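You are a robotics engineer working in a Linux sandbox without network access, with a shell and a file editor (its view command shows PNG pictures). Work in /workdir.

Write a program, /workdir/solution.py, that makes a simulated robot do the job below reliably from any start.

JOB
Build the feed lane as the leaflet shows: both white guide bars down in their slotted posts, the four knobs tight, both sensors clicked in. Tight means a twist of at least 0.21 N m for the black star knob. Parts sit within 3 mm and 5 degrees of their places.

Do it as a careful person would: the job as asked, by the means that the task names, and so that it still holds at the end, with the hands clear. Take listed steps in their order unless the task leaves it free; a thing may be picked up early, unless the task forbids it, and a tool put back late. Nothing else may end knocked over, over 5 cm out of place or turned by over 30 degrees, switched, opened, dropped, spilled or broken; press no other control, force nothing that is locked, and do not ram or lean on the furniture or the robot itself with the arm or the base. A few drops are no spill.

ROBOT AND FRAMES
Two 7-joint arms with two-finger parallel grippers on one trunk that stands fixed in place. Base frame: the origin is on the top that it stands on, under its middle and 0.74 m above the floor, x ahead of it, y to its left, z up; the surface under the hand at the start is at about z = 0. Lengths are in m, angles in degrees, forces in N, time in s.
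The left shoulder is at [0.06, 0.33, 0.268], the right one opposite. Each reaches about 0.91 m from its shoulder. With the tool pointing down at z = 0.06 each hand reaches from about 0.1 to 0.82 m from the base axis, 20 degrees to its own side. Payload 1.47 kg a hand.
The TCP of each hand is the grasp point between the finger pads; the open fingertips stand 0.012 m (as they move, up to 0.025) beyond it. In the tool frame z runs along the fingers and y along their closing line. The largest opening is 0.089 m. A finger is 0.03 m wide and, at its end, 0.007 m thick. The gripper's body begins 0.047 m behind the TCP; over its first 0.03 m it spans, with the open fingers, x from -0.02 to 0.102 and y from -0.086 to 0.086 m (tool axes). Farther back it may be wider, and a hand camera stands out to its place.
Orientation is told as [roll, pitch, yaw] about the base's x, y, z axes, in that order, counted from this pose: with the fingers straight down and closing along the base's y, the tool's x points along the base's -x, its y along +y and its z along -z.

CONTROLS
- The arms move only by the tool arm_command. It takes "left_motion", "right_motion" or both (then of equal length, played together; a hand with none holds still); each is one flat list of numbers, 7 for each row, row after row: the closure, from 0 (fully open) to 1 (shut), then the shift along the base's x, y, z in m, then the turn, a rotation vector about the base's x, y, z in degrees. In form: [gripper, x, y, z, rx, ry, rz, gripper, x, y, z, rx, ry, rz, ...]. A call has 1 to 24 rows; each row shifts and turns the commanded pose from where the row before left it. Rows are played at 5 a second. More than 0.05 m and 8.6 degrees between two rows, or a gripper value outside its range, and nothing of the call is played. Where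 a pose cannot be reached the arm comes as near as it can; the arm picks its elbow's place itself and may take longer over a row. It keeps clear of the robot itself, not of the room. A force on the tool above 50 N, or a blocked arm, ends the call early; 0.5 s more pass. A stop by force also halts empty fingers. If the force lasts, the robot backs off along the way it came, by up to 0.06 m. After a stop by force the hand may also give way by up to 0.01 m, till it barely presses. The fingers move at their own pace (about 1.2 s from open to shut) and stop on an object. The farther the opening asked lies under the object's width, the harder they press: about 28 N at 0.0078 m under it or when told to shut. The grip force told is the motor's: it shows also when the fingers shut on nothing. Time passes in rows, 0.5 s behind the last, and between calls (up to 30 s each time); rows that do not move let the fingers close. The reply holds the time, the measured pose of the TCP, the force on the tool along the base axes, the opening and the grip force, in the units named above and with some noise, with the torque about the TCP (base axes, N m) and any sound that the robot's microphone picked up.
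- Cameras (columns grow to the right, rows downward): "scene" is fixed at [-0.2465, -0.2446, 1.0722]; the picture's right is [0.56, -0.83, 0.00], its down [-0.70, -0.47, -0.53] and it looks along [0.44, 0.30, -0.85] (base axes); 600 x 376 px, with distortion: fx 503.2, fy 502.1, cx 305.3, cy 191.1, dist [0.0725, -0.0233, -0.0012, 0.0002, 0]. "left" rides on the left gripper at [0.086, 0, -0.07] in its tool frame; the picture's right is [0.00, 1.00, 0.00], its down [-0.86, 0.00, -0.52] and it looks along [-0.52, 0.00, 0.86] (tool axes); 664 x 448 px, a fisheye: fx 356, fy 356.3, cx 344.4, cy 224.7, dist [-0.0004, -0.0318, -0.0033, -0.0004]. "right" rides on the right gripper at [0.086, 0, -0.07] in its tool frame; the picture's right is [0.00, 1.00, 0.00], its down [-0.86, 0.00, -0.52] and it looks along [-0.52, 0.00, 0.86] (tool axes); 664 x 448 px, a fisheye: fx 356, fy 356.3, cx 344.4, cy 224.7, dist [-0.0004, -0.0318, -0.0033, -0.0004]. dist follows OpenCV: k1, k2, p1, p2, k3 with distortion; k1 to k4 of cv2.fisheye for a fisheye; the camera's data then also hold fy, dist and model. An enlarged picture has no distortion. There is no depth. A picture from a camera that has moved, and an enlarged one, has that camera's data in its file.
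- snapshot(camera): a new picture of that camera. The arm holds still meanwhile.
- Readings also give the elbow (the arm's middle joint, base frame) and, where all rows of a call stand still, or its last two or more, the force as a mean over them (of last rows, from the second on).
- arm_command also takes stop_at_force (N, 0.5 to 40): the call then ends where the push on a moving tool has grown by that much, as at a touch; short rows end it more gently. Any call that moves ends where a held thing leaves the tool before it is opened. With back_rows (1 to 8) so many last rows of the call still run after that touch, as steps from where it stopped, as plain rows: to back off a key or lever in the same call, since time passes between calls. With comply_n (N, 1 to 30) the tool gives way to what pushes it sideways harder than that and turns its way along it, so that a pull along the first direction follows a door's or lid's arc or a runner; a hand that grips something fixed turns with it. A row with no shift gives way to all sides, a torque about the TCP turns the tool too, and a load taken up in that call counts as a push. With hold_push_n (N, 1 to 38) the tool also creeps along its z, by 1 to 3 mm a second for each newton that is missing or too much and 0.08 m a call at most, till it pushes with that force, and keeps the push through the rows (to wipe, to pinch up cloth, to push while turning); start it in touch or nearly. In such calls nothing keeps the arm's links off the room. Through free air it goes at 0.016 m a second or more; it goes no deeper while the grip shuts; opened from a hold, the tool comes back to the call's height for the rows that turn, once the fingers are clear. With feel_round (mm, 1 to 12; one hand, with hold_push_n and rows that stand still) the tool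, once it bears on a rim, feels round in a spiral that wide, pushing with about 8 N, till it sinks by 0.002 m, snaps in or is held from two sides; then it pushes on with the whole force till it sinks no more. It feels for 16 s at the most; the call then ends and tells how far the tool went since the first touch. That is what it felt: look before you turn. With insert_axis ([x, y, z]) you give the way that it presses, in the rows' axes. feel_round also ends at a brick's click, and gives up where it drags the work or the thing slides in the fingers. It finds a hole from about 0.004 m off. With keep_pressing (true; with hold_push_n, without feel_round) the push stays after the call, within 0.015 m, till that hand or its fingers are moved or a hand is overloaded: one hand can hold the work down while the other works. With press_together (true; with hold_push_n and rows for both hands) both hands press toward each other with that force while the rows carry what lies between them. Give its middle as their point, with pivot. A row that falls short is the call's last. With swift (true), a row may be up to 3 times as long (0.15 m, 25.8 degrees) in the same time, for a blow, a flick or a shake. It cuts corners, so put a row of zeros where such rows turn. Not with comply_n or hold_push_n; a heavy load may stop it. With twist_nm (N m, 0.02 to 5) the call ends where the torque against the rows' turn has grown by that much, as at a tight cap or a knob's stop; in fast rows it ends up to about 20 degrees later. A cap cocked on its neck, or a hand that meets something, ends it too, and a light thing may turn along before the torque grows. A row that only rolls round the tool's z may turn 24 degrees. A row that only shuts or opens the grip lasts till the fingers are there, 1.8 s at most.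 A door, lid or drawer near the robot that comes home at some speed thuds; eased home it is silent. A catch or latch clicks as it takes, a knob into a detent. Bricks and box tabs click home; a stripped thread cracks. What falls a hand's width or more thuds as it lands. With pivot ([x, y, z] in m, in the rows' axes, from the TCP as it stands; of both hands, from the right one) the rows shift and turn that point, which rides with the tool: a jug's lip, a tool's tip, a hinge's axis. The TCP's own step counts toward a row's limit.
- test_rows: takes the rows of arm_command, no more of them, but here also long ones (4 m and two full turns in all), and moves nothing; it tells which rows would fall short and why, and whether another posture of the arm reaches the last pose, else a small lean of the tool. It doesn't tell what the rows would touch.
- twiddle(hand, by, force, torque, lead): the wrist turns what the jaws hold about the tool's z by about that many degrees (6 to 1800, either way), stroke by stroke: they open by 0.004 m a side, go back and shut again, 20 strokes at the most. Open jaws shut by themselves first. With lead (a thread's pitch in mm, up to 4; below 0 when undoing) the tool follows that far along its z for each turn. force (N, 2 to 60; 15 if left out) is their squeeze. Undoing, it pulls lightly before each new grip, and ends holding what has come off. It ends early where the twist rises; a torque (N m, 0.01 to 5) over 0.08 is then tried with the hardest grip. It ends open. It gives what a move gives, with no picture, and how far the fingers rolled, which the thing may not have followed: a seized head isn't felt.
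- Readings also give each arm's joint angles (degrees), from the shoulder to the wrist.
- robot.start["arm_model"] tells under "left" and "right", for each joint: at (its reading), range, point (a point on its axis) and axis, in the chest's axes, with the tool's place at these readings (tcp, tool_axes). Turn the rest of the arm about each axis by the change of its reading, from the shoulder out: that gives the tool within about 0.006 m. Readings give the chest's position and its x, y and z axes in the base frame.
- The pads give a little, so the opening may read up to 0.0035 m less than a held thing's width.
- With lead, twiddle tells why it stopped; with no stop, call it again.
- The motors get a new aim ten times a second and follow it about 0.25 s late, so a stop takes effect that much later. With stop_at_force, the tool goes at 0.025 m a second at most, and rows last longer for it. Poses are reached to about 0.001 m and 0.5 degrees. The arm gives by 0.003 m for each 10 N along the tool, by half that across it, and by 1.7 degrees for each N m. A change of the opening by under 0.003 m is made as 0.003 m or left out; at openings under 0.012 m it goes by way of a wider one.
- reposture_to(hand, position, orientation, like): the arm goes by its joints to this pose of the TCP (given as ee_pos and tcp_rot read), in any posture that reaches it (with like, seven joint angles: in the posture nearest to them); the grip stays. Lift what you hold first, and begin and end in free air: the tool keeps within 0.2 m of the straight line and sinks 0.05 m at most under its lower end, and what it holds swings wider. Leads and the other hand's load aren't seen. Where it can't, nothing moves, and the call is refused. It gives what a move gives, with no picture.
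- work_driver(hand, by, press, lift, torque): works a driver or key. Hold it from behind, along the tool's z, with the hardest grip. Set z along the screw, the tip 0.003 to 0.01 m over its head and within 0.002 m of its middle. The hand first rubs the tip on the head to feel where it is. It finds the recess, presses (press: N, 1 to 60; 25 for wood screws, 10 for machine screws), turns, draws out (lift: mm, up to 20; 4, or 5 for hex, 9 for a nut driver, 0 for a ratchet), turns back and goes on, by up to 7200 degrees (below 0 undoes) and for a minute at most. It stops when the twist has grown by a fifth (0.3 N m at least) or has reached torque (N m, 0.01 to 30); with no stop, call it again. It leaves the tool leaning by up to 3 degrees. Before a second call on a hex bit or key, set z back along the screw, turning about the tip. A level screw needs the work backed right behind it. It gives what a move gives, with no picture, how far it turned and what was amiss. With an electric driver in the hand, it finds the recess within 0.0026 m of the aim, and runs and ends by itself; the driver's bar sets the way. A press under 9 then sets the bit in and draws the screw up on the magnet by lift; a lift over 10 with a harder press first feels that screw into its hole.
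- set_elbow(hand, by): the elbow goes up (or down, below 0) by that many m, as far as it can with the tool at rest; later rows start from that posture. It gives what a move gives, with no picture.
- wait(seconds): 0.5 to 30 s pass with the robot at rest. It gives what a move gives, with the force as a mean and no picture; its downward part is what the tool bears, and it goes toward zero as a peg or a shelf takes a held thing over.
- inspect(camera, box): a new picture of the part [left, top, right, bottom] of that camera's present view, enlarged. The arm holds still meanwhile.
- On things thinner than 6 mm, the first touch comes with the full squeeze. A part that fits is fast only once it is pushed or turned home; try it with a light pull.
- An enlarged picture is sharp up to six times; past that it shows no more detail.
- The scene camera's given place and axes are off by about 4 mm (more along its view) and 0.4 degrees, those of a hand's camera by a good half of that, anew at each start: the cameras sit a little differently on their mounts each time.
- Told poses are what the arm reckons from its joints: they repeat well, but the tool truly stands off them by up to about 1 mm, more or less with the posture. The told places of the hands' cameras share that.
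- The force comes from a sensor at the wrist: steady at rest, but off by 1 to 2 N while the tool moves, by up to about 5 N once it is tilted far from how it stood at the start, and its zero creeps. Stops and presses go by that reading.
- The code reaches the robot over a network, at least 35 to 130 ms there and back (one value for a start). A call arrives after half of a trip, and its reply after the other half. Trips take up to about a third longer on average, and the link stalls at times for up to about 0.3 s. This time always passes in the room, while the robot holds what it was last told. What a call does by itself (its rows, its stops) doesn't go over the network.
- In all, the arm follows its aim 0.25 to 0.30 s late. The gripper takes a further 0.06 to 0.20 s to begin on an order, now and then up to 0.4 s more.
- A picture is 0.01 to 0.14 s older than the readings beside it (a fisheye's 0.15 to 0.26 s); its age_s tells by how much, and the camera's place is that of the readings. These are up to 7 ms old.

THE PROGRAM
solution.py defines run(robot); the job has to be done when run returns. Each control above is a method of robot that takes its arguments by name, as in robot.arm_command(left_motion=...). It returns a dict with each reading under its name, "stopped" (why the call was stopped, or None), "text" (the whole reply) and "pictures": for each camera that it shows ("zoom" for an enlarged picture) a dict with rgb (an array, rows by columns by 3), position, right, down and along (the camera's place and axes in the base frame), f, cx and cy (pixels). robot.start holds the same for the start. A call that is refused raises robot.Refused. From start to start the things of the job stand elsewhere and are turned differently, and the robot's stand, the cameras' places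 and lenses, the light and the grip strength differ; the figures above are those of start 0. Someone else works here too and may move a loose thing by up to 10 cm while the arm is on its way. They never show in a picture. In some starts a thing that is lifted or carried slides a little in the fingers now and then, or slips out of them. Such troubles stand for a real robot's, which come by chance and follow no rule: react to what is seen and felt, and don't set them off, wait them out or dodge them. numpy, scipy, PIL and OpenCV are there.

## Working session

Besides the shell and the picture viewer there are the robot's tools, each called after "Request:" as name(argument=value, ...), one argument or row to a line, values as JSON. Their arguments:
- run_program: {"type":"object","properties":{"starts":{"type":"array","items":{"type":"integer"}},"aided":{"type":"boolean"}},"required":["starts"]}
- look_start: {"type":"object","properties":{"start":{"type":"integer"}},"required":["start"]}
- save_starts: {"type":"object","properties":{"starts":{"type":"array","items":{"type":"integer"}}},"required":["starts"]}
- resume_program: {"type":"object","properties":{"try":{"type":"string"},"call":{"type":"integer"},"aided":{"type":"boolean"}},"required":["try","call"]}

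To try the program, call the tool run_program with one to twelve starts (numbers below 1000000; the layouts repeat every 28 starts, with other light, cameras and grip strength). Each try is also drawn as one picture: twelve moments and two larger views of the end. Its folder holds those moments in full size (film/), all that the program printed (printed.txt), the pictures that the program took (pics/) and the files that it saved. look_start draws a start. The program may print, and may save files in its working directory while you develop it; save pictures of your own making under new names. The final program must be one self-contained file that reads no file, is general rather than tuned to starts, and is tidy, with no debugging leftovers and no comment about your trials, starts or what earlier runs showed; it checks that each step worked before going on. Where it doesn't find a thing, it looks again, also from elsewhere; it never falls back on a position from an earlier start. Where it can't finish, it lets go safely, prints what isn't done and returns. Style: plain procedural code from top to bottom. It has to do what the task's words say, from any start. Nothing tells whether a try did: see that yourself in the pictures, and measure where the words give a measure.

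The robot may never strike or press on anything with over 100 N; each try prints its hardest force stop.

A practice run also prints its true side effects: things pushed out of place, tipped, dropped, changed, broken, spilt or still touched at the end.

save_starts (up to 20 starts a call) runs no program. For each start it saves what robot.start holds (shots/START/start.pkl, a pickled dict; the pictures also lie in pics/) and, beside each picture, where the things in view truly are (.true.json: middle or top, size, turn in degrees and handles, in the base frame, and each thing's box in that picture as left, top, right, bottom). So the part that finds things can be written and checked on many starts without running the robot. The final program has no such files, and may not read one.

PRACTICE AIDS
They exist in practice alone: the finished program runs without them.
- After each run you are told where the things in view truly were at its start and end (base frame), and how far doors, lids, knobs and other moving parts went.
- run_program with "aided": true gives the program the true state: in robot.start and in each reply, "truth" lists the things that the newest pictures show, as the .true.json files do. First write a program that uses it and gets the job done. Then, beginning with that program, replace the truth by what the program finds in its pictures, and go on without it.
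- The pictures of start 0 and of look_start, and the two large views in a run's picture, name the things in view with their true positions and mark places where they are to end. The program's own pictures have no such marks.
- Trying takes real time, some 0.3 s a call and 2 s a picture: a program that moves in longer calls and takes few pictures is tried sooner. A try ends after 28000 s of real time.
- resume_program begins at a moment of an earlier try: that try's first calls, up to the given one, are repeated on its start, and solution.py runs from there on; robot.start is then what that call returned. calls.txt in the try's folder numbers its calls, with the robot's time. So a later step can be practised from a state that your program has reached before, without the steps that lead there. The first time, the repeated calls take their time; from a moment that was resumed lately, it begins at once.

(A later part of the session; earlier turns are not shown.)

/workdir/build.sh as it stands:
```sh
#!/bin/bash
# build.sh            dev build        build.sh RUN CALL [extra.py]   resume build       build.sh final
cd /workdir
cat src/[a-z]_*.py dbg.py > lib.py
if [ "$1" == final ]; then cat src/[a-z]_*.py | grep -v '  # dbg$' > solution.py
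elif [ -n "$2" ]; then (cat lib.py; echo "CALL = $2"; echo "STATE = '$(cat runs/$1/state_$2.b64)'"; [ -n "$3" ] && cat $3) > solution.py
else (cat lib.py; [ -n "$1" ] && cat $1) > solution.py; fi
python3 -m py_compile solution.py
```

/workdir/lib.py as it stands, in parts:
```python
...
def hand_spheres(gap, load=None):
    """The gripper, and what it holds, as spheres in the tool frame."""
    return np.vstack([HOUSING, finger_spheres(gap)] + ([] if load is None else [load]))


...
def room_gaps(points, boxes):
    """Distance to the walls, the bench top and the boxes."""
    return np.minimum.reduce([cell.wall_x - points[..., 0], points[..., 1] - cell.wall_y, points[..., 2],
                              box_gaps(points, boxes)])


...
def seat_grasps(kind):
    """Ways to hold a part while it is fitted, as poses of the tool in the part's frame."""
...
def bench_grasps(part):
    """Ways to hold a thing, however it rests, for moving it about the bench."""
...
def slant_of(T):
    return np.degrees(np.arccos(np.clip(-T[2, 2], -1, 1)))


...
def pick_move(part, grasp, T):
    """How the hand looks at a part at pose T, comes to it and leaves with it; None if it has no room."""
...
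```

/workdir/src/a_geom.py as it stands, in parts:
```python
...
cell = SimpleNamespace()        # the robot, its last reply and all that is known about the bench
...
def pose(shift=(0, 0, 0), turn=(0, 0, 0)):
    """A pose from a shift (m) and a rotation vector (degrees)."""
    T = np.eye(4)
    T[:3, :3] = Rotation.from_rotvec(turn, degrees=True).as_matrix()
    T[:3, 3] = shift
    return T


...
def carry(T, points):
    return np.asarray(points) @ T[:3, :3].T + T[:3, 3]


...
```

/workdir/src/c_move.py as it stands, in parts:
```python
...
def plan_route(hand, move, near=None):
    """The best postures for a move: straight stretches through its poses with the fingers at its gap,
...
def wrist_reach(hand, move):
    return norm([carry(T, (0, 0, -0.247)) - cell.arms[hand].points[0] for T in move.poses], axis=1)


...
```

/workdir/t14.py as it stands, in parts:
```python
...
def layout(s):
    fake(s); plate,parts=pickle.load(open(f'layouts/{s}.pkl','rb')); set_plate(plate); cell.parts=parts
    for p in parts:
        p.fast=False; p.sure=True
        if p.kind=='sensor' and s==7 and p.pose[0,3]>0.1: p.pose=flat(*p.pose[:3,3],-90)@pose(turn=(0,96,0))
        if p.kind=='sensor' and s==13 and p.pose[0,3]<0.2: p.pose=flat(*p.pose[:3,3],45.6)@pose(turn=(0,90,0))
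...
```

```bash
cd /workdir; cat src/i_work.py; cat dbg.py
```

```text
# ------------------------------------------------------------------ picking up and setting down

def feel_toward(hand, T, push, step):
    """A straight move that ends at a touch; tells whether it did."""
    touched = bool(play(hand, rows_through(hand, [T], step, 2) + still(hand), stop_at_force=push))
    check_hold(hand)
    return touched


def press(hand, push, rows=(), **options):
    """Creeps straight down until the tool pushes that hard, and keeps the push through the rows."""
    stopped = play(hand, still(hand, 2) + list(rows), hold_push_n=push, insert_axis=[0, 0, -1], **options)
    log("  pressed", push, options or "", (stopped or "")[:70], force(hand), extras())  # dbg
    check_hold(hand)


def check_hold(hand):
    part = cell.held[hand]
    if part and finger_gap(hand) < part.grasp.width - 0.006:
        forget(part)
        raise Trouble(f"the {part.kind} slipped out of the fingers")


def locate(part, pictures, slack):
    """Corrects a loose part's pose from close pictures; raises Trouble if it is not there any more."""
    spread = np.array(rest_spread(part.kind, slack))
    spread[2] = 0.001
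    if part.kind == "sensor":
        spread[3:5] = 3 if part.pose[2, 2] < 0.9 else 0.5
    if part.kind == "bar" and slack < 0.002:        # from close by its ends are out of sight
        spread[0] = 0.0001
    frame = flat(*part.pose[:3, 3], np.degrees(np.arctan2(part.pose[1, 0], part.pose[0, 0])))
    fit = refit(SHAPES[part.kind], part.pose, pictures, known_things(part), spread, 40, frame)
    log("locate", part.kind, carry(inv(frame), fit.pose[:3, 3]) * 1000, turn_between(part.pose, fit.pose), fit.support, fit.shares[:2], fit.doubt[:3] * 1000)  # dbg
    keep(pictures, "locate", part.kind, fit.pose)  # dbg
    if fit.support < max(0.75 * BELIEF[part.kind][1], 0.2) or fit.shares[:2].min() < 0.12:
        forget(part)
        raise Trouble(f"the {part.kind} is not where it was seen")
    part.pose = fit.pose


def look_again(hand, part):
    """Makes sure of a part, and of what lies round it, from where the hand hovers."""
    play(hand, still(hand))
    picture = snapshot(hand)
    try:
        locate(part, [picture], 0.003)
    finally:
        notice(picture)


def pick(part, route):
    hand, grasp = route.hand, route.move.grasp
    go_to(route)
    cell.closure[hand] = 1 - route.move.gap / FULL_GAP
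    look_again(hand, part)
    move = pick_move(part, grasp, part.pose)
    if not move:
        raise Trouble(f"there is no room round the {part.kind}")
    start, out, tool, *lifts = move.poses[1:]
    cell.closure[hand] = 1 - move.gap / FULL_GAP
    glide(hand, start, raised(out, 0.025))
    locate(part, [enlargement(hand, corners_of(part.kind, part.pose))], 0.001)
    tool, back = part.pose @ grasp.tool, apart(out, tool)[0]
    glide(hand, backed(tool, back))
    if feel_toward(hand, tool, 5, 0.005):
        forget(part)
        raise Trouble(f"the fingers met something on the way to the {part.kind}")
    offset = carry(inv(tcp(hand)), tool[:3, 3])
    set_gap(hand, grasp.width - 0.01)
    play(hand, still(hand, 2))
    log("grip", finger_gap(hand) * 1000, offset * 1000, force(hand))  # dbg
    if not -0.004 < finger_gap(hand) - grasp.width < 0.003:
        set_gap(hand, move.gap)
        forget(part)
        raise Trouble(f"the fingers did not close on the {part.kind} as expected")
    part.grip, part.grasp, cell.held[hand] = pose(offset * (1, 0, 1)) @ inv(grasp.tool), grasp, part
    shift = tcp(hand) @ inv(move.tool)
    glide(hand, shift @ lifts[0], step=0.005)
    glide(hand, *(shift @ T for T in lifts[1:]), step=0.02)
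    check_hold(hand)


def drag(part, route):
    """Slides a part over the bench under the shut fingers."""
    hand, before = route.hand, part.pose[:3, 3].copy()
    go_to(route)
    look_again(hand, part)
    start, tool = (nudged(T, (part.pose[:3, 3] - before) * (1, 1, 0)) for T in route.move.poses[1:3])
    glide(hand, start, raised(tool, 0.012))
    if feel_toward(hand, raised(tool, -0.004), 3, 0.002):
        press(hand, 6, rows_through(hand, [nudged(cell.aim[hand], route.move.shift)], 0.004, 2))
        log("dragged", (tcp(hand)[:3, 3] - tool[:3, 3]) * 1000, route.move.shift * 1000, force(hand))  # dbg
    glide(hand, raised(tcp(hand), start[2, 3] - tool[2, 3]), slack=0.02)
    forget(part)
    survey([part.kind], everywhere=False)


def measure_grip(hand, pictures):
    """Corrects the pose of the held part in the fingers, where it may have slid or turned."""
    part = cell.held[hand]
    form, things, tool = SHAPES[part.kind], known_things(part), tcp(hand)
    lengthwise = 0.02 if part.kind == "bar" else 1      # the ends of a held bar are out of sight
    fits = [refit(form, tool @ part.grip, pictures, things, (lengthwise * slide, 0.0005, slide, 0.3, turn, 0.3), starts, tool)
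            for slide, turn, starts in ((0.001, 1, 24), (0.005, 6, 100))]
    fit = fits[1] if fits[1].support > fits[0].support + 0.05 else fits[0]
    change = inv(tool) @ fit.pose @ inv(part.grip)
    log("in hand", change[:3, 3] * 1000, turn_between(np.eye(4), change), np.array([f.support for f in fits]), fit.shares[:3])  # dbg
    keep(pictures, "grip", part.kind, fit.pose)  # dbg
    part.grip = inv(tool) @ fit.pose
    return fit.support


def let_go(hand):
    part = cell.held[hand]
    part.pose = place_of(part)
    set_gap(hand, part.grasp.width + 0.008)
    cell.held[hand] = None
    rise(hand)


def rise(hand):
    """Draws the hand up until it, and what it holds, is over everything on the bench."""
    step = 0.01 if cell.held[hand] else 0.03
    if cleared(tcp(hand), present_gripper(hand))[2, 3] > tcp(hand)[2, 3] + 0.015:
        glide(hand, raised(tcp(hand), 0.02) if cell.held[hand] else backed(tcp(hand), 0.04), step=0.01, slack=0.025)
        glide(hand, cleared(tcp(hand), present_gripper(hand)), step=step, slack=0.012)


def bring(hand, goals):
    """Carries the held part over one of the goals, and tells which."""
    part = cell.held[hand]
    moves = filter(None, (place_move(part, part.grasp, goal) for goal in goals))
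    options = [(move.cost + strain(hand, move) + apart(tcp(hand), move.tool)[1] / 200, hand, (move,)) for move in moves]
    routes = easiest(options, 80)
    if not routes:
        raise Trouble(f"the {part.kind} cannot be brought to its place")
    go_to(routes[0])
    check_hold(hand)
    return routes[0].move.goal


def set_down(hand, goals):
    """Puts the held part on the bench at one of the goals."""
    part, goal = cell.held[hand], bring(hand, goals)
    measure_grip(hand, [snapshot(hand)])
    glide(hand, raised(goal @ inv(part.grip), 0.04))
    measure_grip(hand, [snapshot(hand), enlargement(hand, corners_of(part.kind, place_of(part)))])
    tool = goal @ inv(part.grip)
    glide(hand, raised(tool, 0.01))
    feel_toward(hand, raised(tool, -0.015), 3, 0.002)
    log("set down", (tcp(hand)[:3, 3] - tool[:3, 3]) * 1000)  # dbg
    let_go(hand)
    part.pose = goal


# ------------------------------------------------------------------ fitting

# How far above its seat a part can first meet what it goes on or into.
ENTRY = {"strip": 0.005, "block": 0.005, "post": 0.134, "bar": 0.1, "bridge": 0.029, "knob": 0.009, "sensor": 0.024}
# How high a part may still seem to stand when it is down; the pockets are only 5 mm deep.
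SEATED = {"strip": 0.0022, "block": 0.0022, "post": 0.0022, "bar": 0.006, "bridge": 0.004, "knob": 0.0035, "sensor": 0.004}
THREAD = 0.008      # how far a knob goes down as it is screwed on


def measure_base(kind, pictures, near):
    """The shift that takes what a part goes on from where it is known to where these pictures show it."""
    form, T, things = PLATE, cell.plate, known_things()[1:]
    if kind == "sensor":
        bridge = min((p for p in cell.parts if p.kind == "bridge"), key=lambda p: norm(p.pose[:3, 3] - near))
        form, T, things = SHAPES["bridge"], bridge.pose, known_things(bridge)
    fit = refit(form, T, pictures, things, (0.001, 0.001, 0.001, 0.1, 0.1, 0.2), 40, pose(near))
    shift = fit.pose @ inv(T)
    log("base", (carry(shift, near) - near) * 1000, turn_between(np.eye(4), shift), fit.support, fit.doubt[:3] * 1000)  # dbg
    keep(pictures, "plate", "bridge" if kind == "sensor" else "plate", fit.pose)  # dbg
    return shift if fit.support > 0.25 else np.eye(4)


def line_up(hand, goal):
    """Looks at the held part and at its place, and brings it just over the entry. Gives the tool's pose for the goal."""
    part = cell.held[hand]
    entry = ENTRY[part.kind]
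    glide(hand, raised(goal @ inv(part.grip), entry + 0.025))
    mouth = carry(goal, (0, 0, entry - SHAPES[part.kind].half[2]))
    region = np.vstack([corners_of(part.kind, place_of(part)), mouth + 0.03 * BOX_CORNERS[:4] * (1, 1, 0)])
    pictures = [snapshot(hand), enlargement(hand, region)]
    measure_grip(hand, pictures)
    if part.kind != "bar":          # a held bar hides the plate
        goal = measure_base(part.kind, pictures, mouth) @ goal
    tool = goal @ inv(part.grip)
    glide(hand, raised(tool, entry + 0.008), step=0.01)
    return tool


def height_over(hand, tool):
    return tcp(hand)[2, 3] - tool[2, 3]


def work_down(hand, goal):
    """Lowers the held part until it bears at the goal, feeling round wherever it catches."""
    kind = cell.held[hand].kind
    for _ in range(4):
        tool = line_up(hand, goal)
        if not feel_toward(hand, raised(tool, ENTRY[kind] - 0.02), 4, 0.002) and ENTRY[kind] > 0.016:
            feel_toward(hand, raised(tool, -0.01), 5, 0.004)
        log("sank", height_over(hand, tool) * 1000, force(hand))  # dbg
        before = np.inf
        while height_over(hand, tool) < before - 0.002:
            before = height_over(hand, tool)
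            for push, options in ((5, {}), (10, {"feel_round": 4})):
                press(hand, push, **options)
                log("  at", (tcp(hand)[:3, 3] - tool[:3, 3]) * 1000)  # dbg
                if height_over(hand, tool) < SEATED[kind]:
                    return
        glide(hand, raised(tcp(hand), ENTRY[kind] + 0.012 - height_over(hand, tool)), step=0.008, slack=0.02)
    raise Trouble(f"the {kind} does not go in")


def lower_bar(hand, goal):
    """Lowers a bar into both slots. An end that lands on its post twists the wrist; the bar is then moved away from it."""
    entry, stride, last = ENTRY["bar"], 0.002, 0
    for _ in range(7):
        tool = line_up(hand, goal)
        idle = torque(hand)
        glide(hand, raised(tool, entry - 0.004), step=0.002)
        lever = np.cross((0, 0, 1), torque(hand) - idle) @ goal[:3, 0]
        log("bar lever", lever, torque(hand) - idle, force(hand))  # dbg
        if abs(lever) < 0.13:
            for _ in range(10):
                feel_toward(hand, raised(tcp(hand), -0.008 - height_over(hand, tool)), 7, 0.004)
                log("sank", height_over(hand, tool) * 1000, force(hand), torque(hand) - idle)  # dbg
                if height_over(hand, tool) < SEATED["bar"]:
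                    return
                glide(hand, nudged(tcp(hand), 0.001 * unit(force(hand) * (1, 1, 0))))
        else:
            stride, last = stride / 2 if lever * last < 0 else stride, lever
            goal = goal @ pose((-stride * np.sign(lever), 0, 0))
        glide(hand, raised(tcp(hand), entry + 0.015 - height_over(hand, tool)), step=0.008)
    raise Trouble("the bar does not go in")


def check_seat(hand, part, goal):
    """Looks whether a part that was let go sits at the goal; if not, it counts as loose again."""
    corners = corners_of(part.kind, goal)
    pictures = [snapshot(hand), enlargement(hand, corners)]
    if part.kind == "strip":        # its height shows only from the side
        aside = view_from_above(goal[:3, 3] + (0.13, 0, 0), 0.27) or view_from_above(goal[:3, 3] - (0.13, 0, 0), 0.27)
        pictures += [enlargement(aside.hand, corners)] if aside else []
    fit = refit(SHAPES[part.kind], goal, pictures, known_things(part), (0.001, 0.001, 0.003, 1, 1, 0.5), 60)
    shift, angle = fit.pose[:3, 3] - goal[:3, 3], apart(goal, fit.pose)[1]
    log("seat", part.kind, shift * 1000, turn_between(goal, fit.pose), fit.support, fit.doubt[:3] * 1000)  # dbg
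    keep(pictures, "after", part.kind, fit.pose)  # dbg
    if fit.support < 0.25:
        forget(part)
        raise Trouble(f"the {part.kind} is not on its seat")
    if norm(shift[:2]) > 0.003 or shift[2] > SEATED[part.kind] + 0.0005 or angle > 5:
        part.pose = fit.pose
        raise Trouble(f"the {part.kind} does not sit right")


def fit_in(hand, goals, seat):
    """Puts the held part on its seat. Knobs and sensors have yet to be made fast after that."""
    part, goal = cell.held[hand], bring(hand, goals)
    resting = raised(goal, THREAD) if part.kind == "knob" else goal
    (lower_bar if part.kind == "bar" else work_down)(hand, resting)
    let_go(hand)
    check_seat(hand, part, resting)
    part.pose, part.seat, part.fast = goal, seat, part.kind not in ("knob", "sensor")


def tighten(part):
    """Turns a knob that sits on its stud until it is down on the bridge and tight."""
    route = plan_reach(part, 0.002, 0.046)
    hand, tool = route.hand, route.move.tool
    go_to(route)
    set_gap(hand, route.move.gap)
    if feel_toward(hand, tool, 5, 0.005):
        raise Trouble("the fingers met something on the way to the knob")
    for _ in range(4):
        stopped = call("twiddle", hand=hand, by=1800, force=20, torque=0.35, lead=1.25)
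        cell.aim[hand] = tcp(hand)
        log("twiddle", stopped, (tcp(hand)[:3, 3] - tool[:3, 3]) * 1000, joints(hand), extras())  # dbg
        if stopped or height_over(hand, tool) < -THREAD - 0.003:
            break
    set_gap(hand, route.move.gap)
    rise(hand)
    check_seat(hand, part, part.pose)
    if "twist" not in (stopped or ""):
        raise Trouble(f"the knob is not tight yet ({stopped})")
    part.fast = True


def click_in(part):
    """Presses on a sensor that sits in its bridge until it snaps in."""
    route = plan_reach(part, SHAPES["sensor"].half[2], 0)
    hand, tool = route.hand, route.move.tool
    go_to(route)
    glide(hand, raised(tool, 0.012))
    feel_toward(hand, raised(tool, -0.004), 3, 0.002)
    log("touch", height_over(hand, tool) * 1000, force(hand), extras())  # dbg
    for push in (28, 37):
        if "snap" not in cell.reply.get("heard", ""):
            press(hand, push)
            log("  at", (tcp(hand)[:3, 3] - tool[:3, 3]) * 1000)  # dbg
    snapped = "snap" in cell.reply.get("heard", "")
    glide(hand, route.move.poses[0], step=0.01, slack=0.02)
    check_seat(hand, part, part.pose)
    if not snapped:
        raise Trouble("the sensor did not click")
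    part.fast = True


# ------------------------------------------------------------------ the job

def open_seats(kind):
    taken = [part.seat for part in cell.parts if part.kind == kind]
    return sorted(((n, cell.plate @ T) for n, T in enumerate(seats(kind)) if n not in taken), key=lambda s: s[1][1, 3])


def move_out(part, seat):
    """Takes a part to a better place on the bench; tells whether there was a way."""
    plan = plan_relay(part, seat)
    if plan:
        log("relay", part.kind, plan.route.hand, part.pose[:3, 3], plan.goals[0][:3, 3], slant_of(plan.route.move.tool), plan.cost)  # dbg
        pick(part, plan.route)
        set_down(plan.route.hand, plan.goals)
    return bool(plan)


def slide_out(part):
    route = plan_drag(part)
    if route:
        log("drag", part.kind, route.hand, part.pose[:3, 3], route.move.shift, slant_of(route.move.tool), route.cost)  # dbg
        drag(part, route)
    return bool(route)


def near(kind, T, part, distance):
    return room_for(kind, T, [(part.pose, SHAPES[part.kind].half)]) < distance


def fit_next(kind):
    """Brings one more part of a kind to its seat, or nearer to it, or clears what is in its way."""
    survey([kind], everywhere=not loose(kind))
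    parts, places = sorted(loose(kind), key=lambda part: part.pose[1, 3]), open_seats(kind)
    pairs = [(part, (seat, T)) for part, (seat, T) in list(zip(parts, places)) + list(product(parts, places))
             if not any(near(kind, T, p, 0.002) for p in loose() if p is not part)]
    for part, (seat, T) in pairs:
        plan = plan_fitting(part, part.pose, T)
        if plan:
            log("plan", kind, plan.route.hand, part.pose[:3, 3], seat, slant_of(plan.route.move.tool), plan.cost)  # dbg
            pick(part, plan.route)
            return fit_in(plan.route.hand, plan.goals, seat)
    spots = [part.pose for part in parts] + [T for _, T in places]
    neighbours = [p for p in loose() if p.kind in ORDER and p.kind != kind and any(near(kind, T, p, 0.06) for T in spots)]
    if not (any(move_out(part, T) for part, (_, T) in pairs) or any(slide_out(part) for part in parts) or
            any(move_out(part, open_seats(part.kind)[0][1]) for part in neighbours if open_seats(part.kind))):
        cell.setbacks, cell.trying = [], None
        raise Trouble(f"no {kind} can be reached" if parts else f"no further {kind} is to be seen")


def clear_ahead(kind):
    """Moves away the later parts that the growing lane would put out of reach."""
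    for part in loose():
        if part.sure and part.kind in ORDER[ORDER.index(kind) + 1:] and \
                room_for(part.kind, part.pose, cell.fixed[1:2]) < 0.15 and not at_its_turn(reachable_picks, part, part.pose, 1):
            log("ahead", part.kind, part.pose[:3, 3])  # dbg
            move_out(part, open_seats(part.kind)[0][1]) or slide_out(part)


def recover():
    """After a trouble: brings both hands up over the bench, empty."""
    for hand in HANDS:
        part = cell.held[hand]
        play(hand, still(hand, 2))
        if part and finger_gap(hand) < part.grasp.width - 0.006:
            forget(part)
        rise(hand)
        if cell.held[hand]:
            set_down(hand, [T for spot in free_spots(part, tcp(hand)[:3, 3]) for T in resting_poses(part, spot)] or [part.pose])


def attempt(step, *arguments):
    """Runs a step and, if it goes wrong, says why and makes the hands free again."""
    for action in (lambda: step(*arguments), recover, recover, recover, recover):
        cell.trying = None
        try:
            return action()
        except Trouble as trouble:
            print(f"Trouble: {trouble}.")
            cell.setbacks += [cell.trying] if cell.trying else []
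    raise Trouble("the hands could not be made free")


def setup(robot):
    cell.robot, cell.reply, cell.rng = robot, robot.start, np.random.default_rng(0)
    cell.parts, cell.lost_at, cell.setbacks, cell.trying = [], None, [], None
    cell.arms = {hand: build_arm(hand) for hand in HANDS}
    cell.mast = np.vstack([beads(*c) for c in MAST_CAPSULES])
    cell.closure = {hand: 0.0 for hand in HANDS}
    cell.held = {hand: None for hand in HANDS}
    cell.aim = {hand: tcp(hand) for hand in HANDS}
    cell.mount = {hand: np.eye(4) for hand in HANDS}
    cell.lens = {hand: read_picture(hand, robot.start["pictures"][hand]) for hand in HANDS}
    # Until the plate is found, the leaflet and the walls are taken to be as near as they can be.
    cell.fixed = [box((0.44, -2, 0), (0.7, 2, 0.3))]
    cell.bench = np.array([(-0.1, -0.9), (0.66, 0.9)])
    cell.wall_x, cell.wall_y = 0.66, min(-0.48, (present_spheres("right")[0] @ (0, 1, 0, -1)).min() - 0.02)


def still_to_do(kind):
    return COUNTS[kind] - sum(part.fast for part in cell.parts if part.kind == kind)


def build():
    for kind in ORDER:
        if kind in ("post", "bar") and still_to_do(kind) == COUNTS[kind]:
            attempt(clear_ahead, kind)
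        for _ in range(4 * COUNTS[kind] + 8):
            waiting = [part for part in cell.parts if part.seat is not None and not part.fast]
            checkpoint() if still_to_do(kind) else 0  # dbg
            if waiting:
                attempt(tighten if kind == "knob" else click_in, waiting[0])
            elif still_to_do(kind):
                attempt(fit_next, kind)
        if still_to_do(kind):
            raise Trouble(f"not every {kind} could be fitted")


def stand_back():
    """Empties the hands and takes them up, clear of the lane."""
    for hand, side in zip(HANDS, (1, -1)):
        if cell.held[hand]:
            press(hand, 3)
            let_go(hand)
        rise(hand)
        aim_camera(hand, np.array([0.35, 0.35 * side, 0]), 0.5, yaws_near(present_yaw(hand)))


def run(robot):
    setup(robot)
    for steps in ((find_plate, calibrate, lambda: survey(COUNTS), build), (stand_back,)):
        try:
            for step in steps:
                step()
        except Trouble as trouble:
            print(f"Stopped: {trouble}.")
    undone = [f"{still_to_do(kind)} of {COUNTS[kind]} {kind}s" for kind in ORDER if still_to_do(kind)]
    print("Not fitted: " + ", ".join(undone) + "." if undone else "The feed lane is built.")


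# ---- dev harness
import pickle, zlib, base64, traceback
np.set_printoptions(precision=3, suppress=True, linewidth=200)
import builtins, time
DEV = SimpleNamespace(n=0, pics=[], t0=time.time(), keep=True, said=[], file=None)
def log(*a):
    if DEV.file is None: DEV.file = open('log.txt', 'w')
    builtins.print(f"[{DEV.n} {cell.reply.get('clock', 0):.0f}s]", *[np.round(x, 2 if np.abs(x).max() > 1.5 else 3) if isinstance(x, (float, np.ndarray, np.floating)) else x for x in a], flush=True, file=DEV.file)
def dev_print(text):
    log(text); DEV.said.append(f'{DEV.n}:{text}')
def keep(pictures, tag, kind, T):
    if not DEV.keep: return
    out = []
    for p in pictures:
        q = SimpleNamespace(**vars(p)); q.rgb = cv2.imencode('.png', p.rgb.astype(np.uint8))[1]; q.slopes = q.colours = None; q.fingers = [F for _, F in p.fingers]; out.append(q)
    pickle.dump(dict(pics=out, tag=tag, kind=kind, T=T, parts=[dict(kind=p.kind, pose=place_of(p), seat=p.seat, held=held_by(p)) for p in cell.parts], plate=cell.plate), open(f'k_{DEV.n:04d}_{tag}.pkl', 'wb'))
def extras():
    r = cell.reply
    return {k[-28:]: v for k, v in r.items() if not k.startswith(('left_', 'right_', 'chest', 'head')) and 'allow' not in k and k not in ('clock', 'stopped', 'text', 'pictures', 'truth')} or ''
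def checkpoint():
    st = {k: v for k, v in vars(cell).items() if k not in ('robot', 'reply', 'lens')}
    st['lens'] = {h: SimpleNamespace(**{**vars(l), 'rgb': np.zeros(l.rgb.shape[:2], np.uint8), 'fingers': [], 'slopes': None, 'colours': None}) for h, l in cell.lens.items()}
    open(f'state_{DEV.n}.b64', 'wb').write(base64.b64encode(zlib.compress(pickle.dumps(st))))
    log('checkpoint')
class Counted:
    def __init__(self, robot): self.r = robot; self.start = robot.start; self.Refused = robot.Refused
    def __getattr__(self, name):
        f = getattr(self.r, name)
        def g(**k):
            DEV.n += 1
            r = f(**k)
            if r.get('stopped') and not {'stop_at_force', 'feel_round', 'torque'} & set(k): log(f'   <{name} stopped: {r["stopped"]}>')
            if name != 'twiddle' and r.get('heard'): log('   <heard', r['heard'], '>')
            DEV.pics.append((DEV.n, name, k, {a: b for a, b in r.items() if a not in ('pictures', 'truth', 'text')}))
            return r
        return g
real_run = run
def run(robot):
    robot = Counted(robot); globals()['print'] = dev_print
    try:
        if 'STATE' in globals():
            vars(cell).update(pickle.loads(zlib.decompress(base64.b64decode(STATE)))); cell.robot, cell.reply, DEV.n = robot, robot.start, CALL; vars(cell).setdefault('lost_at', None)
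            resumed()
        else:
            real_run(robot)
    except Exception:
        log(traceback.format_exc(limit=-6)); DEV.said.append(traceback.format_exc(limit=-2)[-400:])
    log('end', round(time.time() - DEV.t0), 's real', round(time.process_time()), 's cpu')
    pickle.dump(DEV.pics, open('calls.pkl', 'wb'))
    builtins.print(len(DEV.said), 'said;', DEV.n, 'calls;', ' | '.join(t[:70] for t in DEV.said[:-1])[:300], DEV.said[-1:])
def resumed():
    build()
```

```bash
cd /workdir; cat t14.py; cat t19.py; cat pl.sh; cat kv.py | head -60
```

```text
# offline: plan the whole job on a saved layout
from devp import *
import sys
def layout(s):
    fake(s); plate,parts=pickle.load(open(f'layouts/{s}.pkl','rb')); set_plate(plate); cell.parts=parts
    for p in parts:
        p.fast=False; p.sure=True
        if p.kind=='sensor' and s==7 and p.pose[0,3]>0.1: p.pose=flat(*p.pose[:3,3],-90)@pose(turn=(0,96,0))
        if p.kind=='sensor' and s==13 and p.pose[0,3]<0.2: p.pose=flat(*p.pose[:3,3],45.6)@pose(turn=(0,90,0))
def job(s):
    layout(s); print(s,end=' ')
    def pk(part,route): cell.cur=part; cell.sl=f"{round(slant_of(route.move.tool)) or ''}"+(f'*{route.cost:.0f}' if route.cost>2 else '')
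    def fi(hand,goals,seat):
        cell.cur.pose=goals[0]; cell.cur.seat=seat; print(f'{cell.cur.kind[:2]}{hand[0].upper()}{cell.sl or ""}',end='')
        if cell.cur.kind in('knob','sensor'):
            r=plan_reach(cell.cur,*((0.002,0.046) if cell.cur.kind=='knob' else (0.027,0))); print(f'+{r.hand[0]}'+(f'*{r.cost:.0f}' if r.cost>2 else ''),end='')
    def sd(hand,goals): cell.cur.pose=goals[0]; print(f'({cell.cur.kind[:2]}{hand[0].upper()}{cell.sl or ""}>{goals[0][0,3]:.2f},{goals[0][1,3]:.2f}{"U" if cell.cur.kind=="sensor" and goals[0][2,2]>.9 else ""})',end='')
    def dg(part,r): part.pose=nudged(part.pose,r.move.shift); print(f'<drag {part.kind[:2]}{r.hand[0].upper()}{slant_of(r.move.tool):.0f}*{r.cost:.0f} {r.move.shift[:2]}>',end='')
    lib.pick,lib.fit_in,lib.set_down,lib.drag,lib.survey,lib.log=pk,fi,sd,dg,lambda *k,**o:None,lambda *a:print('AHEAD',a[1],end=' ') if a[0]=='ahead' else None
    for kind in ORDER:
        t0=time.time()
        if kind in ('post','bar'): clear_ahead(kind); print(f'[{time.time()-t0:.0f}]' if time.time()-t0>4 else '',end='')
        for _ in range(8):
            if not loose(kind) or not open_seats(kind): break
            t0=time.time()
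            try: fit_next(kind)
            except Trouble as e: print('!!',e,[p.pose[:3,3] for p in loose(kind)],end=' '); break
            finally: print(f'[{time.time()-t0:.0f}]' if time.time()-t0>4 else '',end=' ',flush=True)
    print()
if __name__=='__main__':
    for s in map(int,sys.argv[1:]): job(s)
# top-down maps of layouts
from devp import *
import sys
def layout(s):
    fake(s); plate,parts=pickle.load(open(f'layouts/{s}.pkl','rb')); set_plate(plate); cell.parts=parts
COL=dict(bar=(240,240,220),strip=(0,200,0),bridge=(60,100,255),block=(255,0,0),holder=(120,120,120),post=(190,190,190),sensor=(255,140,0),knob=(0,0,0))
def px(p): p=np.atleast_2d(p); return np.c_[(0.85-p[:,1])*580,(0.62-p[:,0])*580]
def themap(title):
    im=np.full((440,990,3),(150,110,80),np.uint8)
    def poly(P,c): cv2.fillConvexPoly(im,cv2.convexHull(np.round(px(P)*16).astype(np.int32)),c,cv2.LINE_AA,4)
    poly(carry(cell.plate,BOX_CORNERS*PLATE.half),(60,60,60))
    for s in np.vstack([cell.mast[cell.mast[:,2]<0.13]]+[a.spheres[a.links==0] for a in cell.arms.values()]): cv2.circle(im,tuple(px(s[:3])[0].astype(int)),int(s[3]*580),(255,200,255),1)
    cv2.line(im,tuple(px([cell.leaflet[0,3]-0.14,cell.leaflet[1,3]-.222])[0].astype(int)),tuple(px([cell.leaflet[0,3]-0.14,cell.leaflet[1,3]+.222])[0].astype(int)),(255,255,255),2)
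    for p in cell.parts:
        poly(carry(p.pose,BOX_CORNERS*SHAPES[p.kind].half),COL[p.kind])
        if p.kind=='sensor': cv2.circle(im,tuple(px(carry(p.pose,(0,0,.02)))[0].astype(int)),3,(255,0,0),-1)
    cv2.putText(im,title,(5,25),0,0.8,(255,255,0),2); return im
if __name__=='__main__':
    ims=[]
    for s in map(int,sys.argv[1:]):
        layout(s); ims.append(themap(str(s)))
    show(ims,'m1.png',2)
#!/bin/bash
f=runs/$1/log.txt; [ -f $f ] || f=runs/$1/printed.txt
grep -v -E '^(left|right)_|^le?$|^chest|checkpoint' $f | sed -E 's/np.float64//g; s/clock: [0-9.]*//; s/; the commanded pose is now the measured one//g; s/\(\{"(left|right) joints.*//; s/  */ /g; s/\[ /[/g; s/ \]/]/g; s/([0-9])\. /\1 /g; s/([ [-])0\./\1./g; s/it sank and bears again, or is held from two sides/held/' | cut -c1-${W:-170}
from devp import *
import glob, sys
def kload(f):
    k=pickle.load(open(f,'rb'))
    for p in k['pics']:
        p.rgb=cv2.imdecode(p.rgb,1).astype(np.float32); p.fingers=[(FINGER,T) for T in p.fingers]
    return k
def kthings(k,skip=None): return [(PLATE,k['plate'])]+[(SHAPES[p['kind']],p['pose']) for p in k['parts'] if not (skip and p['held'])]
def kview(run,n,which=-1,scale=1,gain=1.3):
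    fs=sorted(glob.glob(f'runs/{run}/k_{n:04d}_*.pkl')); ks=[kload(f) for f in fs]; p=ks[0]['pics'][which]
    things=[(SHAPES[q['kind']],q['pose']) for q in ks[-1]['parts'] if norm(q['pose'][:3,3]-ks[0]['T'][:3,3])>0.02 or len(ks)>1 and not q['held']]
    im=cv2.resize(np.clip(p.rgb*gain,0,255).astype(np.uint8),None,fx=scale,fy=scale,interpolation=cv2.INTER_CUBIC)
    for k in ks:
        th=things+[(SHAPES[j['kind']],j['T']) for j in ks if j is not k]
        pts,_=visible_edges(p,SHAPES[k['kind']],k['T'],th)
        for u,v in (project(p,carry(k['T'],pts))+0.5)*scale-0.5: cv2.circle(im,(int(round(u*16)),int(round(v*16))),10,(0,255,255) if k['kind']=='plate' else (255,0,255),-1,cv2.LINE_AA,4)
    cv2.putText(im,f'{run} {n} {ks[0]["tag"]}',(5,20),0,0.6,(255,255,0),1)
    return im
if __name__=='__main__':
    fake(0); ims=[]
    for a in sys.argv[2:]:
        n,w=(a.split(':')+['-1'])[:2]; ims.append(kview(sys.argv[1],int(n),int(w)))
    print([i.shape for i in ims]); show(ims,'m1.png',int(os.environ.get('COLS',3)))
```

```bash
cd /workdir; ./build.sh; ls runs; ls layouts | head -40; ls shots
```

```text
002_start1
003_start0
004_start0
005_start0
006_start0
007_start4
008_start4
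009_start4
010_start4
011_start4
012_start0
012_start6
013_start1
013_start10
013_start11
013_start12
013_start13
013_start2
013_start3
013_start4
013_start5
013_start7
013_start8
013_start9
014_start1
014_start11
014_start5
015_start0
015_start1
015_start12
015_start5
015_start6
015_start7
016_start4
0.pkl
1.pkl
10.pkl
11.pkl
12.pkl
13.pkl
2.pkl
3.pkl
4.pkl
5.pkl
6.pkl
7.pkl
8.pkl
9.pkl
0
1
10
11
12
13
2
3
4
5
6
7
8
9
```

```bash
cd /workdir; cat > t22.py <<'E'
from t14 import *
layout(2)
part=[p for p in cell.parts if p.kind=='post' and p.pose[1,3]<-0.5][0]
print(part.pose, cell.plate[:3,3], cell.wall_y)
for p in cell.parts: print(p.kind,p.pose[:3,3])
for g in seat_grasps('post')+bench_grasps(part):
    m=pick_move(part,g,part.pose)
    if m:
        r=plan_route('right',m)
        gripper=hand_spheres(m.gap)
        middles = np.array([carry(T, gripper[:, :3]) for T in m.poses])
        print(round(slant_of(m.tool)), round(m.cost,2), r and round(r.cost,2), (room_gaps(middles, m.boxes) - gripper[:, 3]).min(axis=1), wrist_reach('right',m))
E
OMP_NUM_THREADS=1 python3 t22.py | head -70; OMP_NUM_THREADS=1 python3 t19.py 2 13
```

```text
[[-0.758  0.652 -0.001  0.495]
 [-0.652 -0.758  0.    -0.544]
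 [-0.001  0.001  1.     0.052]
 [ 0.     0.     0.     1.   ]] [ 0.234 -0.2    0.   ] -0.8951302255628413
strip [ 0.4   -0.139  0.008]
bridge [0.421 0.232 0.006]
holder [ 0.393 -0.381  0.014]
post [0.511 0.089 0.052]
post [0.279 0.14  0.052]
knob [0.438 0.109 0.012]
knob [0.342 0.316 0.012]
bar [0.259 0.026 0.049]
strip [ 0.349 -0.146  0.008]
block [0.147 0.117 0.027]
post [ 0.495 -0.544  0.052]
sensor [ 0.276 -0.415  0.013]
bar [ 0.312 -0.456  0.049]
bridge [ 0.372 -0.552  0.006]
post [ 0.132 -0.527  0.052]
sensor [ 0.358 -0.634  0.013]
knob [ 0.226 -0.635  0.012]
knob [ 0.215 -0.571  0.012]
0 -3.3 0.0 [0.063 0.063 0.046 0.04  0.043 0.096] [0.521 0.521 0.498 0.49  0.492 0.553]
0 -3.3 0.0 [0.106 0.106 0.054 0.04  0.043 0.126] [0.521 0.521 0.498 0.49  0.492 0.553]
15 -2.05 0.0 [0.108 0.108 0.06  0.045 0.047 0.118] [0.495 0.495 0.472 0.467 0.469 0.531]
15 -2.05 0.0 [0.066 0.066 0.045 0.036 0.041 0.101] [0.553 0.553 0.533 0.521 0.522 0.579]
15 -2.05 0.0 [0.026 0.026 0.021 0.028 0.028 0.071] [0.553 0.553 0.533 0.521 0.522 0.579]
15 -2.05 0.0 [0.114 0.114 0.06  0.045 0.047 0.146] [0.495 0.495 0.472 0.467 0.469 0.531]
60 5.38 0.0 [0.137 0.171 0.033 0.024 0.032 0.153] [0.492 0.464 0.453 0.45  0.449 0.47 ]
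60 6.08 0.0 [0.142 0.164 0.033 0.028 0.035 0.147] [0.489 0.463 0.452 0.449 0.449 0.47 ]
60 6.08 0.0 [0.133 0.177 0.033 0.021 0.029 0.16 ] [0.494 0.465 0.454 0.451 0.45  0.471]
45 2.63 0.0 [0.159 0.124 0.07  0.049 0.051 0.15 ] [0.474 0.464 0.448 0.446 0.446 0.488]
45 3.33 0.0 [0.155 0.121 0.066 0.046 0.048 0.144] [0.473 0.464 0.448 0.446 0.447 0.488]
45 3.33 0.0 [0.154 0.127 0.074 0.049 0.053 0.157] [0.473 0.465 0.449 0.446 0.446 0.488]
30 0.38 0.0 [0.124 0.118 0.065 0.047 0.049 0.147] [0.475 0.476 0.455 0.452 0.454 0.509]
30 1.08 0.0 [0.121 0.115 0.062 0.044 0.047 0.141] [0.475 0.477 0.456 0.453 0.455 0.51 ]
30 1.08 0.0 [0.121 0.121 0.069 0.051 0.052 0.154] [0.475 0.475 0.455 0.452 0.453 0.508]
15 -1.37 0.0 [0.113 0.113 0.06  0.045 0.047 0.145] [0.496 0.496 0.473 0.468 0.47  0.532]
15 -0.67 0.0 [0.112 0.112 0.057 0.042 0.044 0.138] [0.497 0.497 0.475 0.47  0.471 0.533]
15 -0.67 0.0 [0.115 0.115 0.063 0.048 0.05  0.151] [0.494 0.494 0.471 0.466 0.468 0.53 ]
0 -2.62 0.0 [0.106 0.106 0.054 0.04  0.044 0.126] [0.521 0.521 0.499 0.491 0.493 0.554]
0 -1.92 0.0 [0.103 0.103 0.053 0.038 0.042 0.12 ] [0.524 0.524 0.502 0.494 0.495 0.556]
0 -1.92 0.0 [0.107 0.107 0.056 0.043 0.047 0.131] [0.518 0.518 0.496 0.488 0.49  0.552]
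15 -1.37 0.0 [0.068 0.068 0.047 0.037 0.042 0.103] [0.552 0.552 0.532 0.52  0.522 0.578]
15 -0.67 0.0 [0.061 0.061 0.041 0.036 0.041 0.098] [0.556 0.556 0.536 0.524 0.525 0.581]
15 -0.67 0.0 [0.074 0.074 0.053 0.039 0.044 0.108] [0.549 0.549 0.529 0.517 0.518 0.575]
30 0.38 None [0.03  0.03  0.019 0.032 0.032 0.084] [0.584 0.584 0.568 0.552 0.553 0.599]
30 1.08 None [0.023 0.023 0.015 0.028 0.028 0.079] [0.588 0.588 0.572 0.556 0.557 0.603]
30 1.08 1.5 [0.036 0.036 0.024 0.034 0.037 0.089] [0.58  0.58  0.563 0.548 0.549 0.595]
30 1.29 None [-0.002  0.007  0.007  0.02   0.02   0.043] [0.593 0.584 0.568 0.552 0.553 0.599]
30 1.08 1.5 [0.002 0.012 0.012 0.025 0.025 0.049] [0.589 0.58  0.563 0.548 0.549 0.595]
30 3.41 None [0.003 0.003 0.003 0.016 0.016 0.038] [0.589 0.589 0.572 0.556 0.557 0.603]
15 -1.37 0.0 [0.028 0.028 0.023 0.029 0.029 0.072] [0.552 0.552 0.532 0.52  0.522 0.578]
15 -0.67 0.0 [0.034 0.034 0.027 0.034 0.034 0.077] [0.549 0.549 0.529 0.517 0.518 0.575]
15 -0.67 0.0 [0.022 0.022 0.018 0.025 0.025 0.068] [0.556 0.556 0.536 0.524 0.525 0.581]
0 -2.62 0.0 [0.063 0.063 0.046 0.04  0.043 0.096] [0.521 0.521 0.499 0.491 0.493 0.554]
0 -1.92 0.0 [0.07  0.07  0.052 0.043 0.047 0.101] [0.518 0.518 0.496 0.488 0.49  0.552]
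0 -1.92 0.0 [0.057 0.057 0.04  0.038 0.039 0.091] [0.524 0.524 0.502 0.494 0.495 0.556]
15 -1.37 0.0 [0.106 0.106 0.06  0.045 0.047 0.117] [0.496 0.496 0.473 0.468 0.47  0.532]
15 -0.67 0.0 [0.112 0.112 0.063 0.048 0.05  0.122] [0.494 0.494 0.471 0.466 0.468 0.53 ]
15 -0.67 0.0 [0.099 0.099 0.057 0.042 0.044 0.111] [0.497 0.497 0.475 0.47  0.471 0.533]
30 0.38 0.0 [0.118 0.118 0.065 0.047 0.049 0.141] [0.476 0.476 0.455 0.452 0.454 0.509]
30 1.08 0.0 [0.121 0.121 0.069 0.051 0.052 0.146] [0.475 0.475 0.455 0.452 0.453 0.508]
30 1.08 0.0 [0.115 0.115 0.062 0.044 0.047 0.135] [0.477 0.477 0.456 0.453 0.455 0.51 ]
45 2.63 0.0 [0.12  0.12  0.07  0.049 0.051 0.15 ] [0.463 0.463 0.448 0.446 0.446 0.488]
45 3.33 0.0 [0.123 0.123 0.074 0.052 0.053 0.157] [0.463 0.463 0.449 0.446 0.446 0.488]
45 3.33 0.0 [0.118 0.118 0.066 0.046 0.048 0.144] [0.463 0.463 0.448 0.446 0.447 0.488]
60 5.38 0.0 [0.122 0.122 0.073 0.05  0.052 0.153] [0.457 0.457 0.453 0.45  0.449 0.47 ]
60 6.08 0.0 [0.125 0.125 0.077 0.054 0.055 0.16 ] [0.458 0.458 0.454 0.451 0.45  0.471]
60 6.08 0.0 [0.119 0.119 0.069 0.048 0.05  0.147] [0.456 0.456 0.452 0.449 0.449 0.47 ]
```

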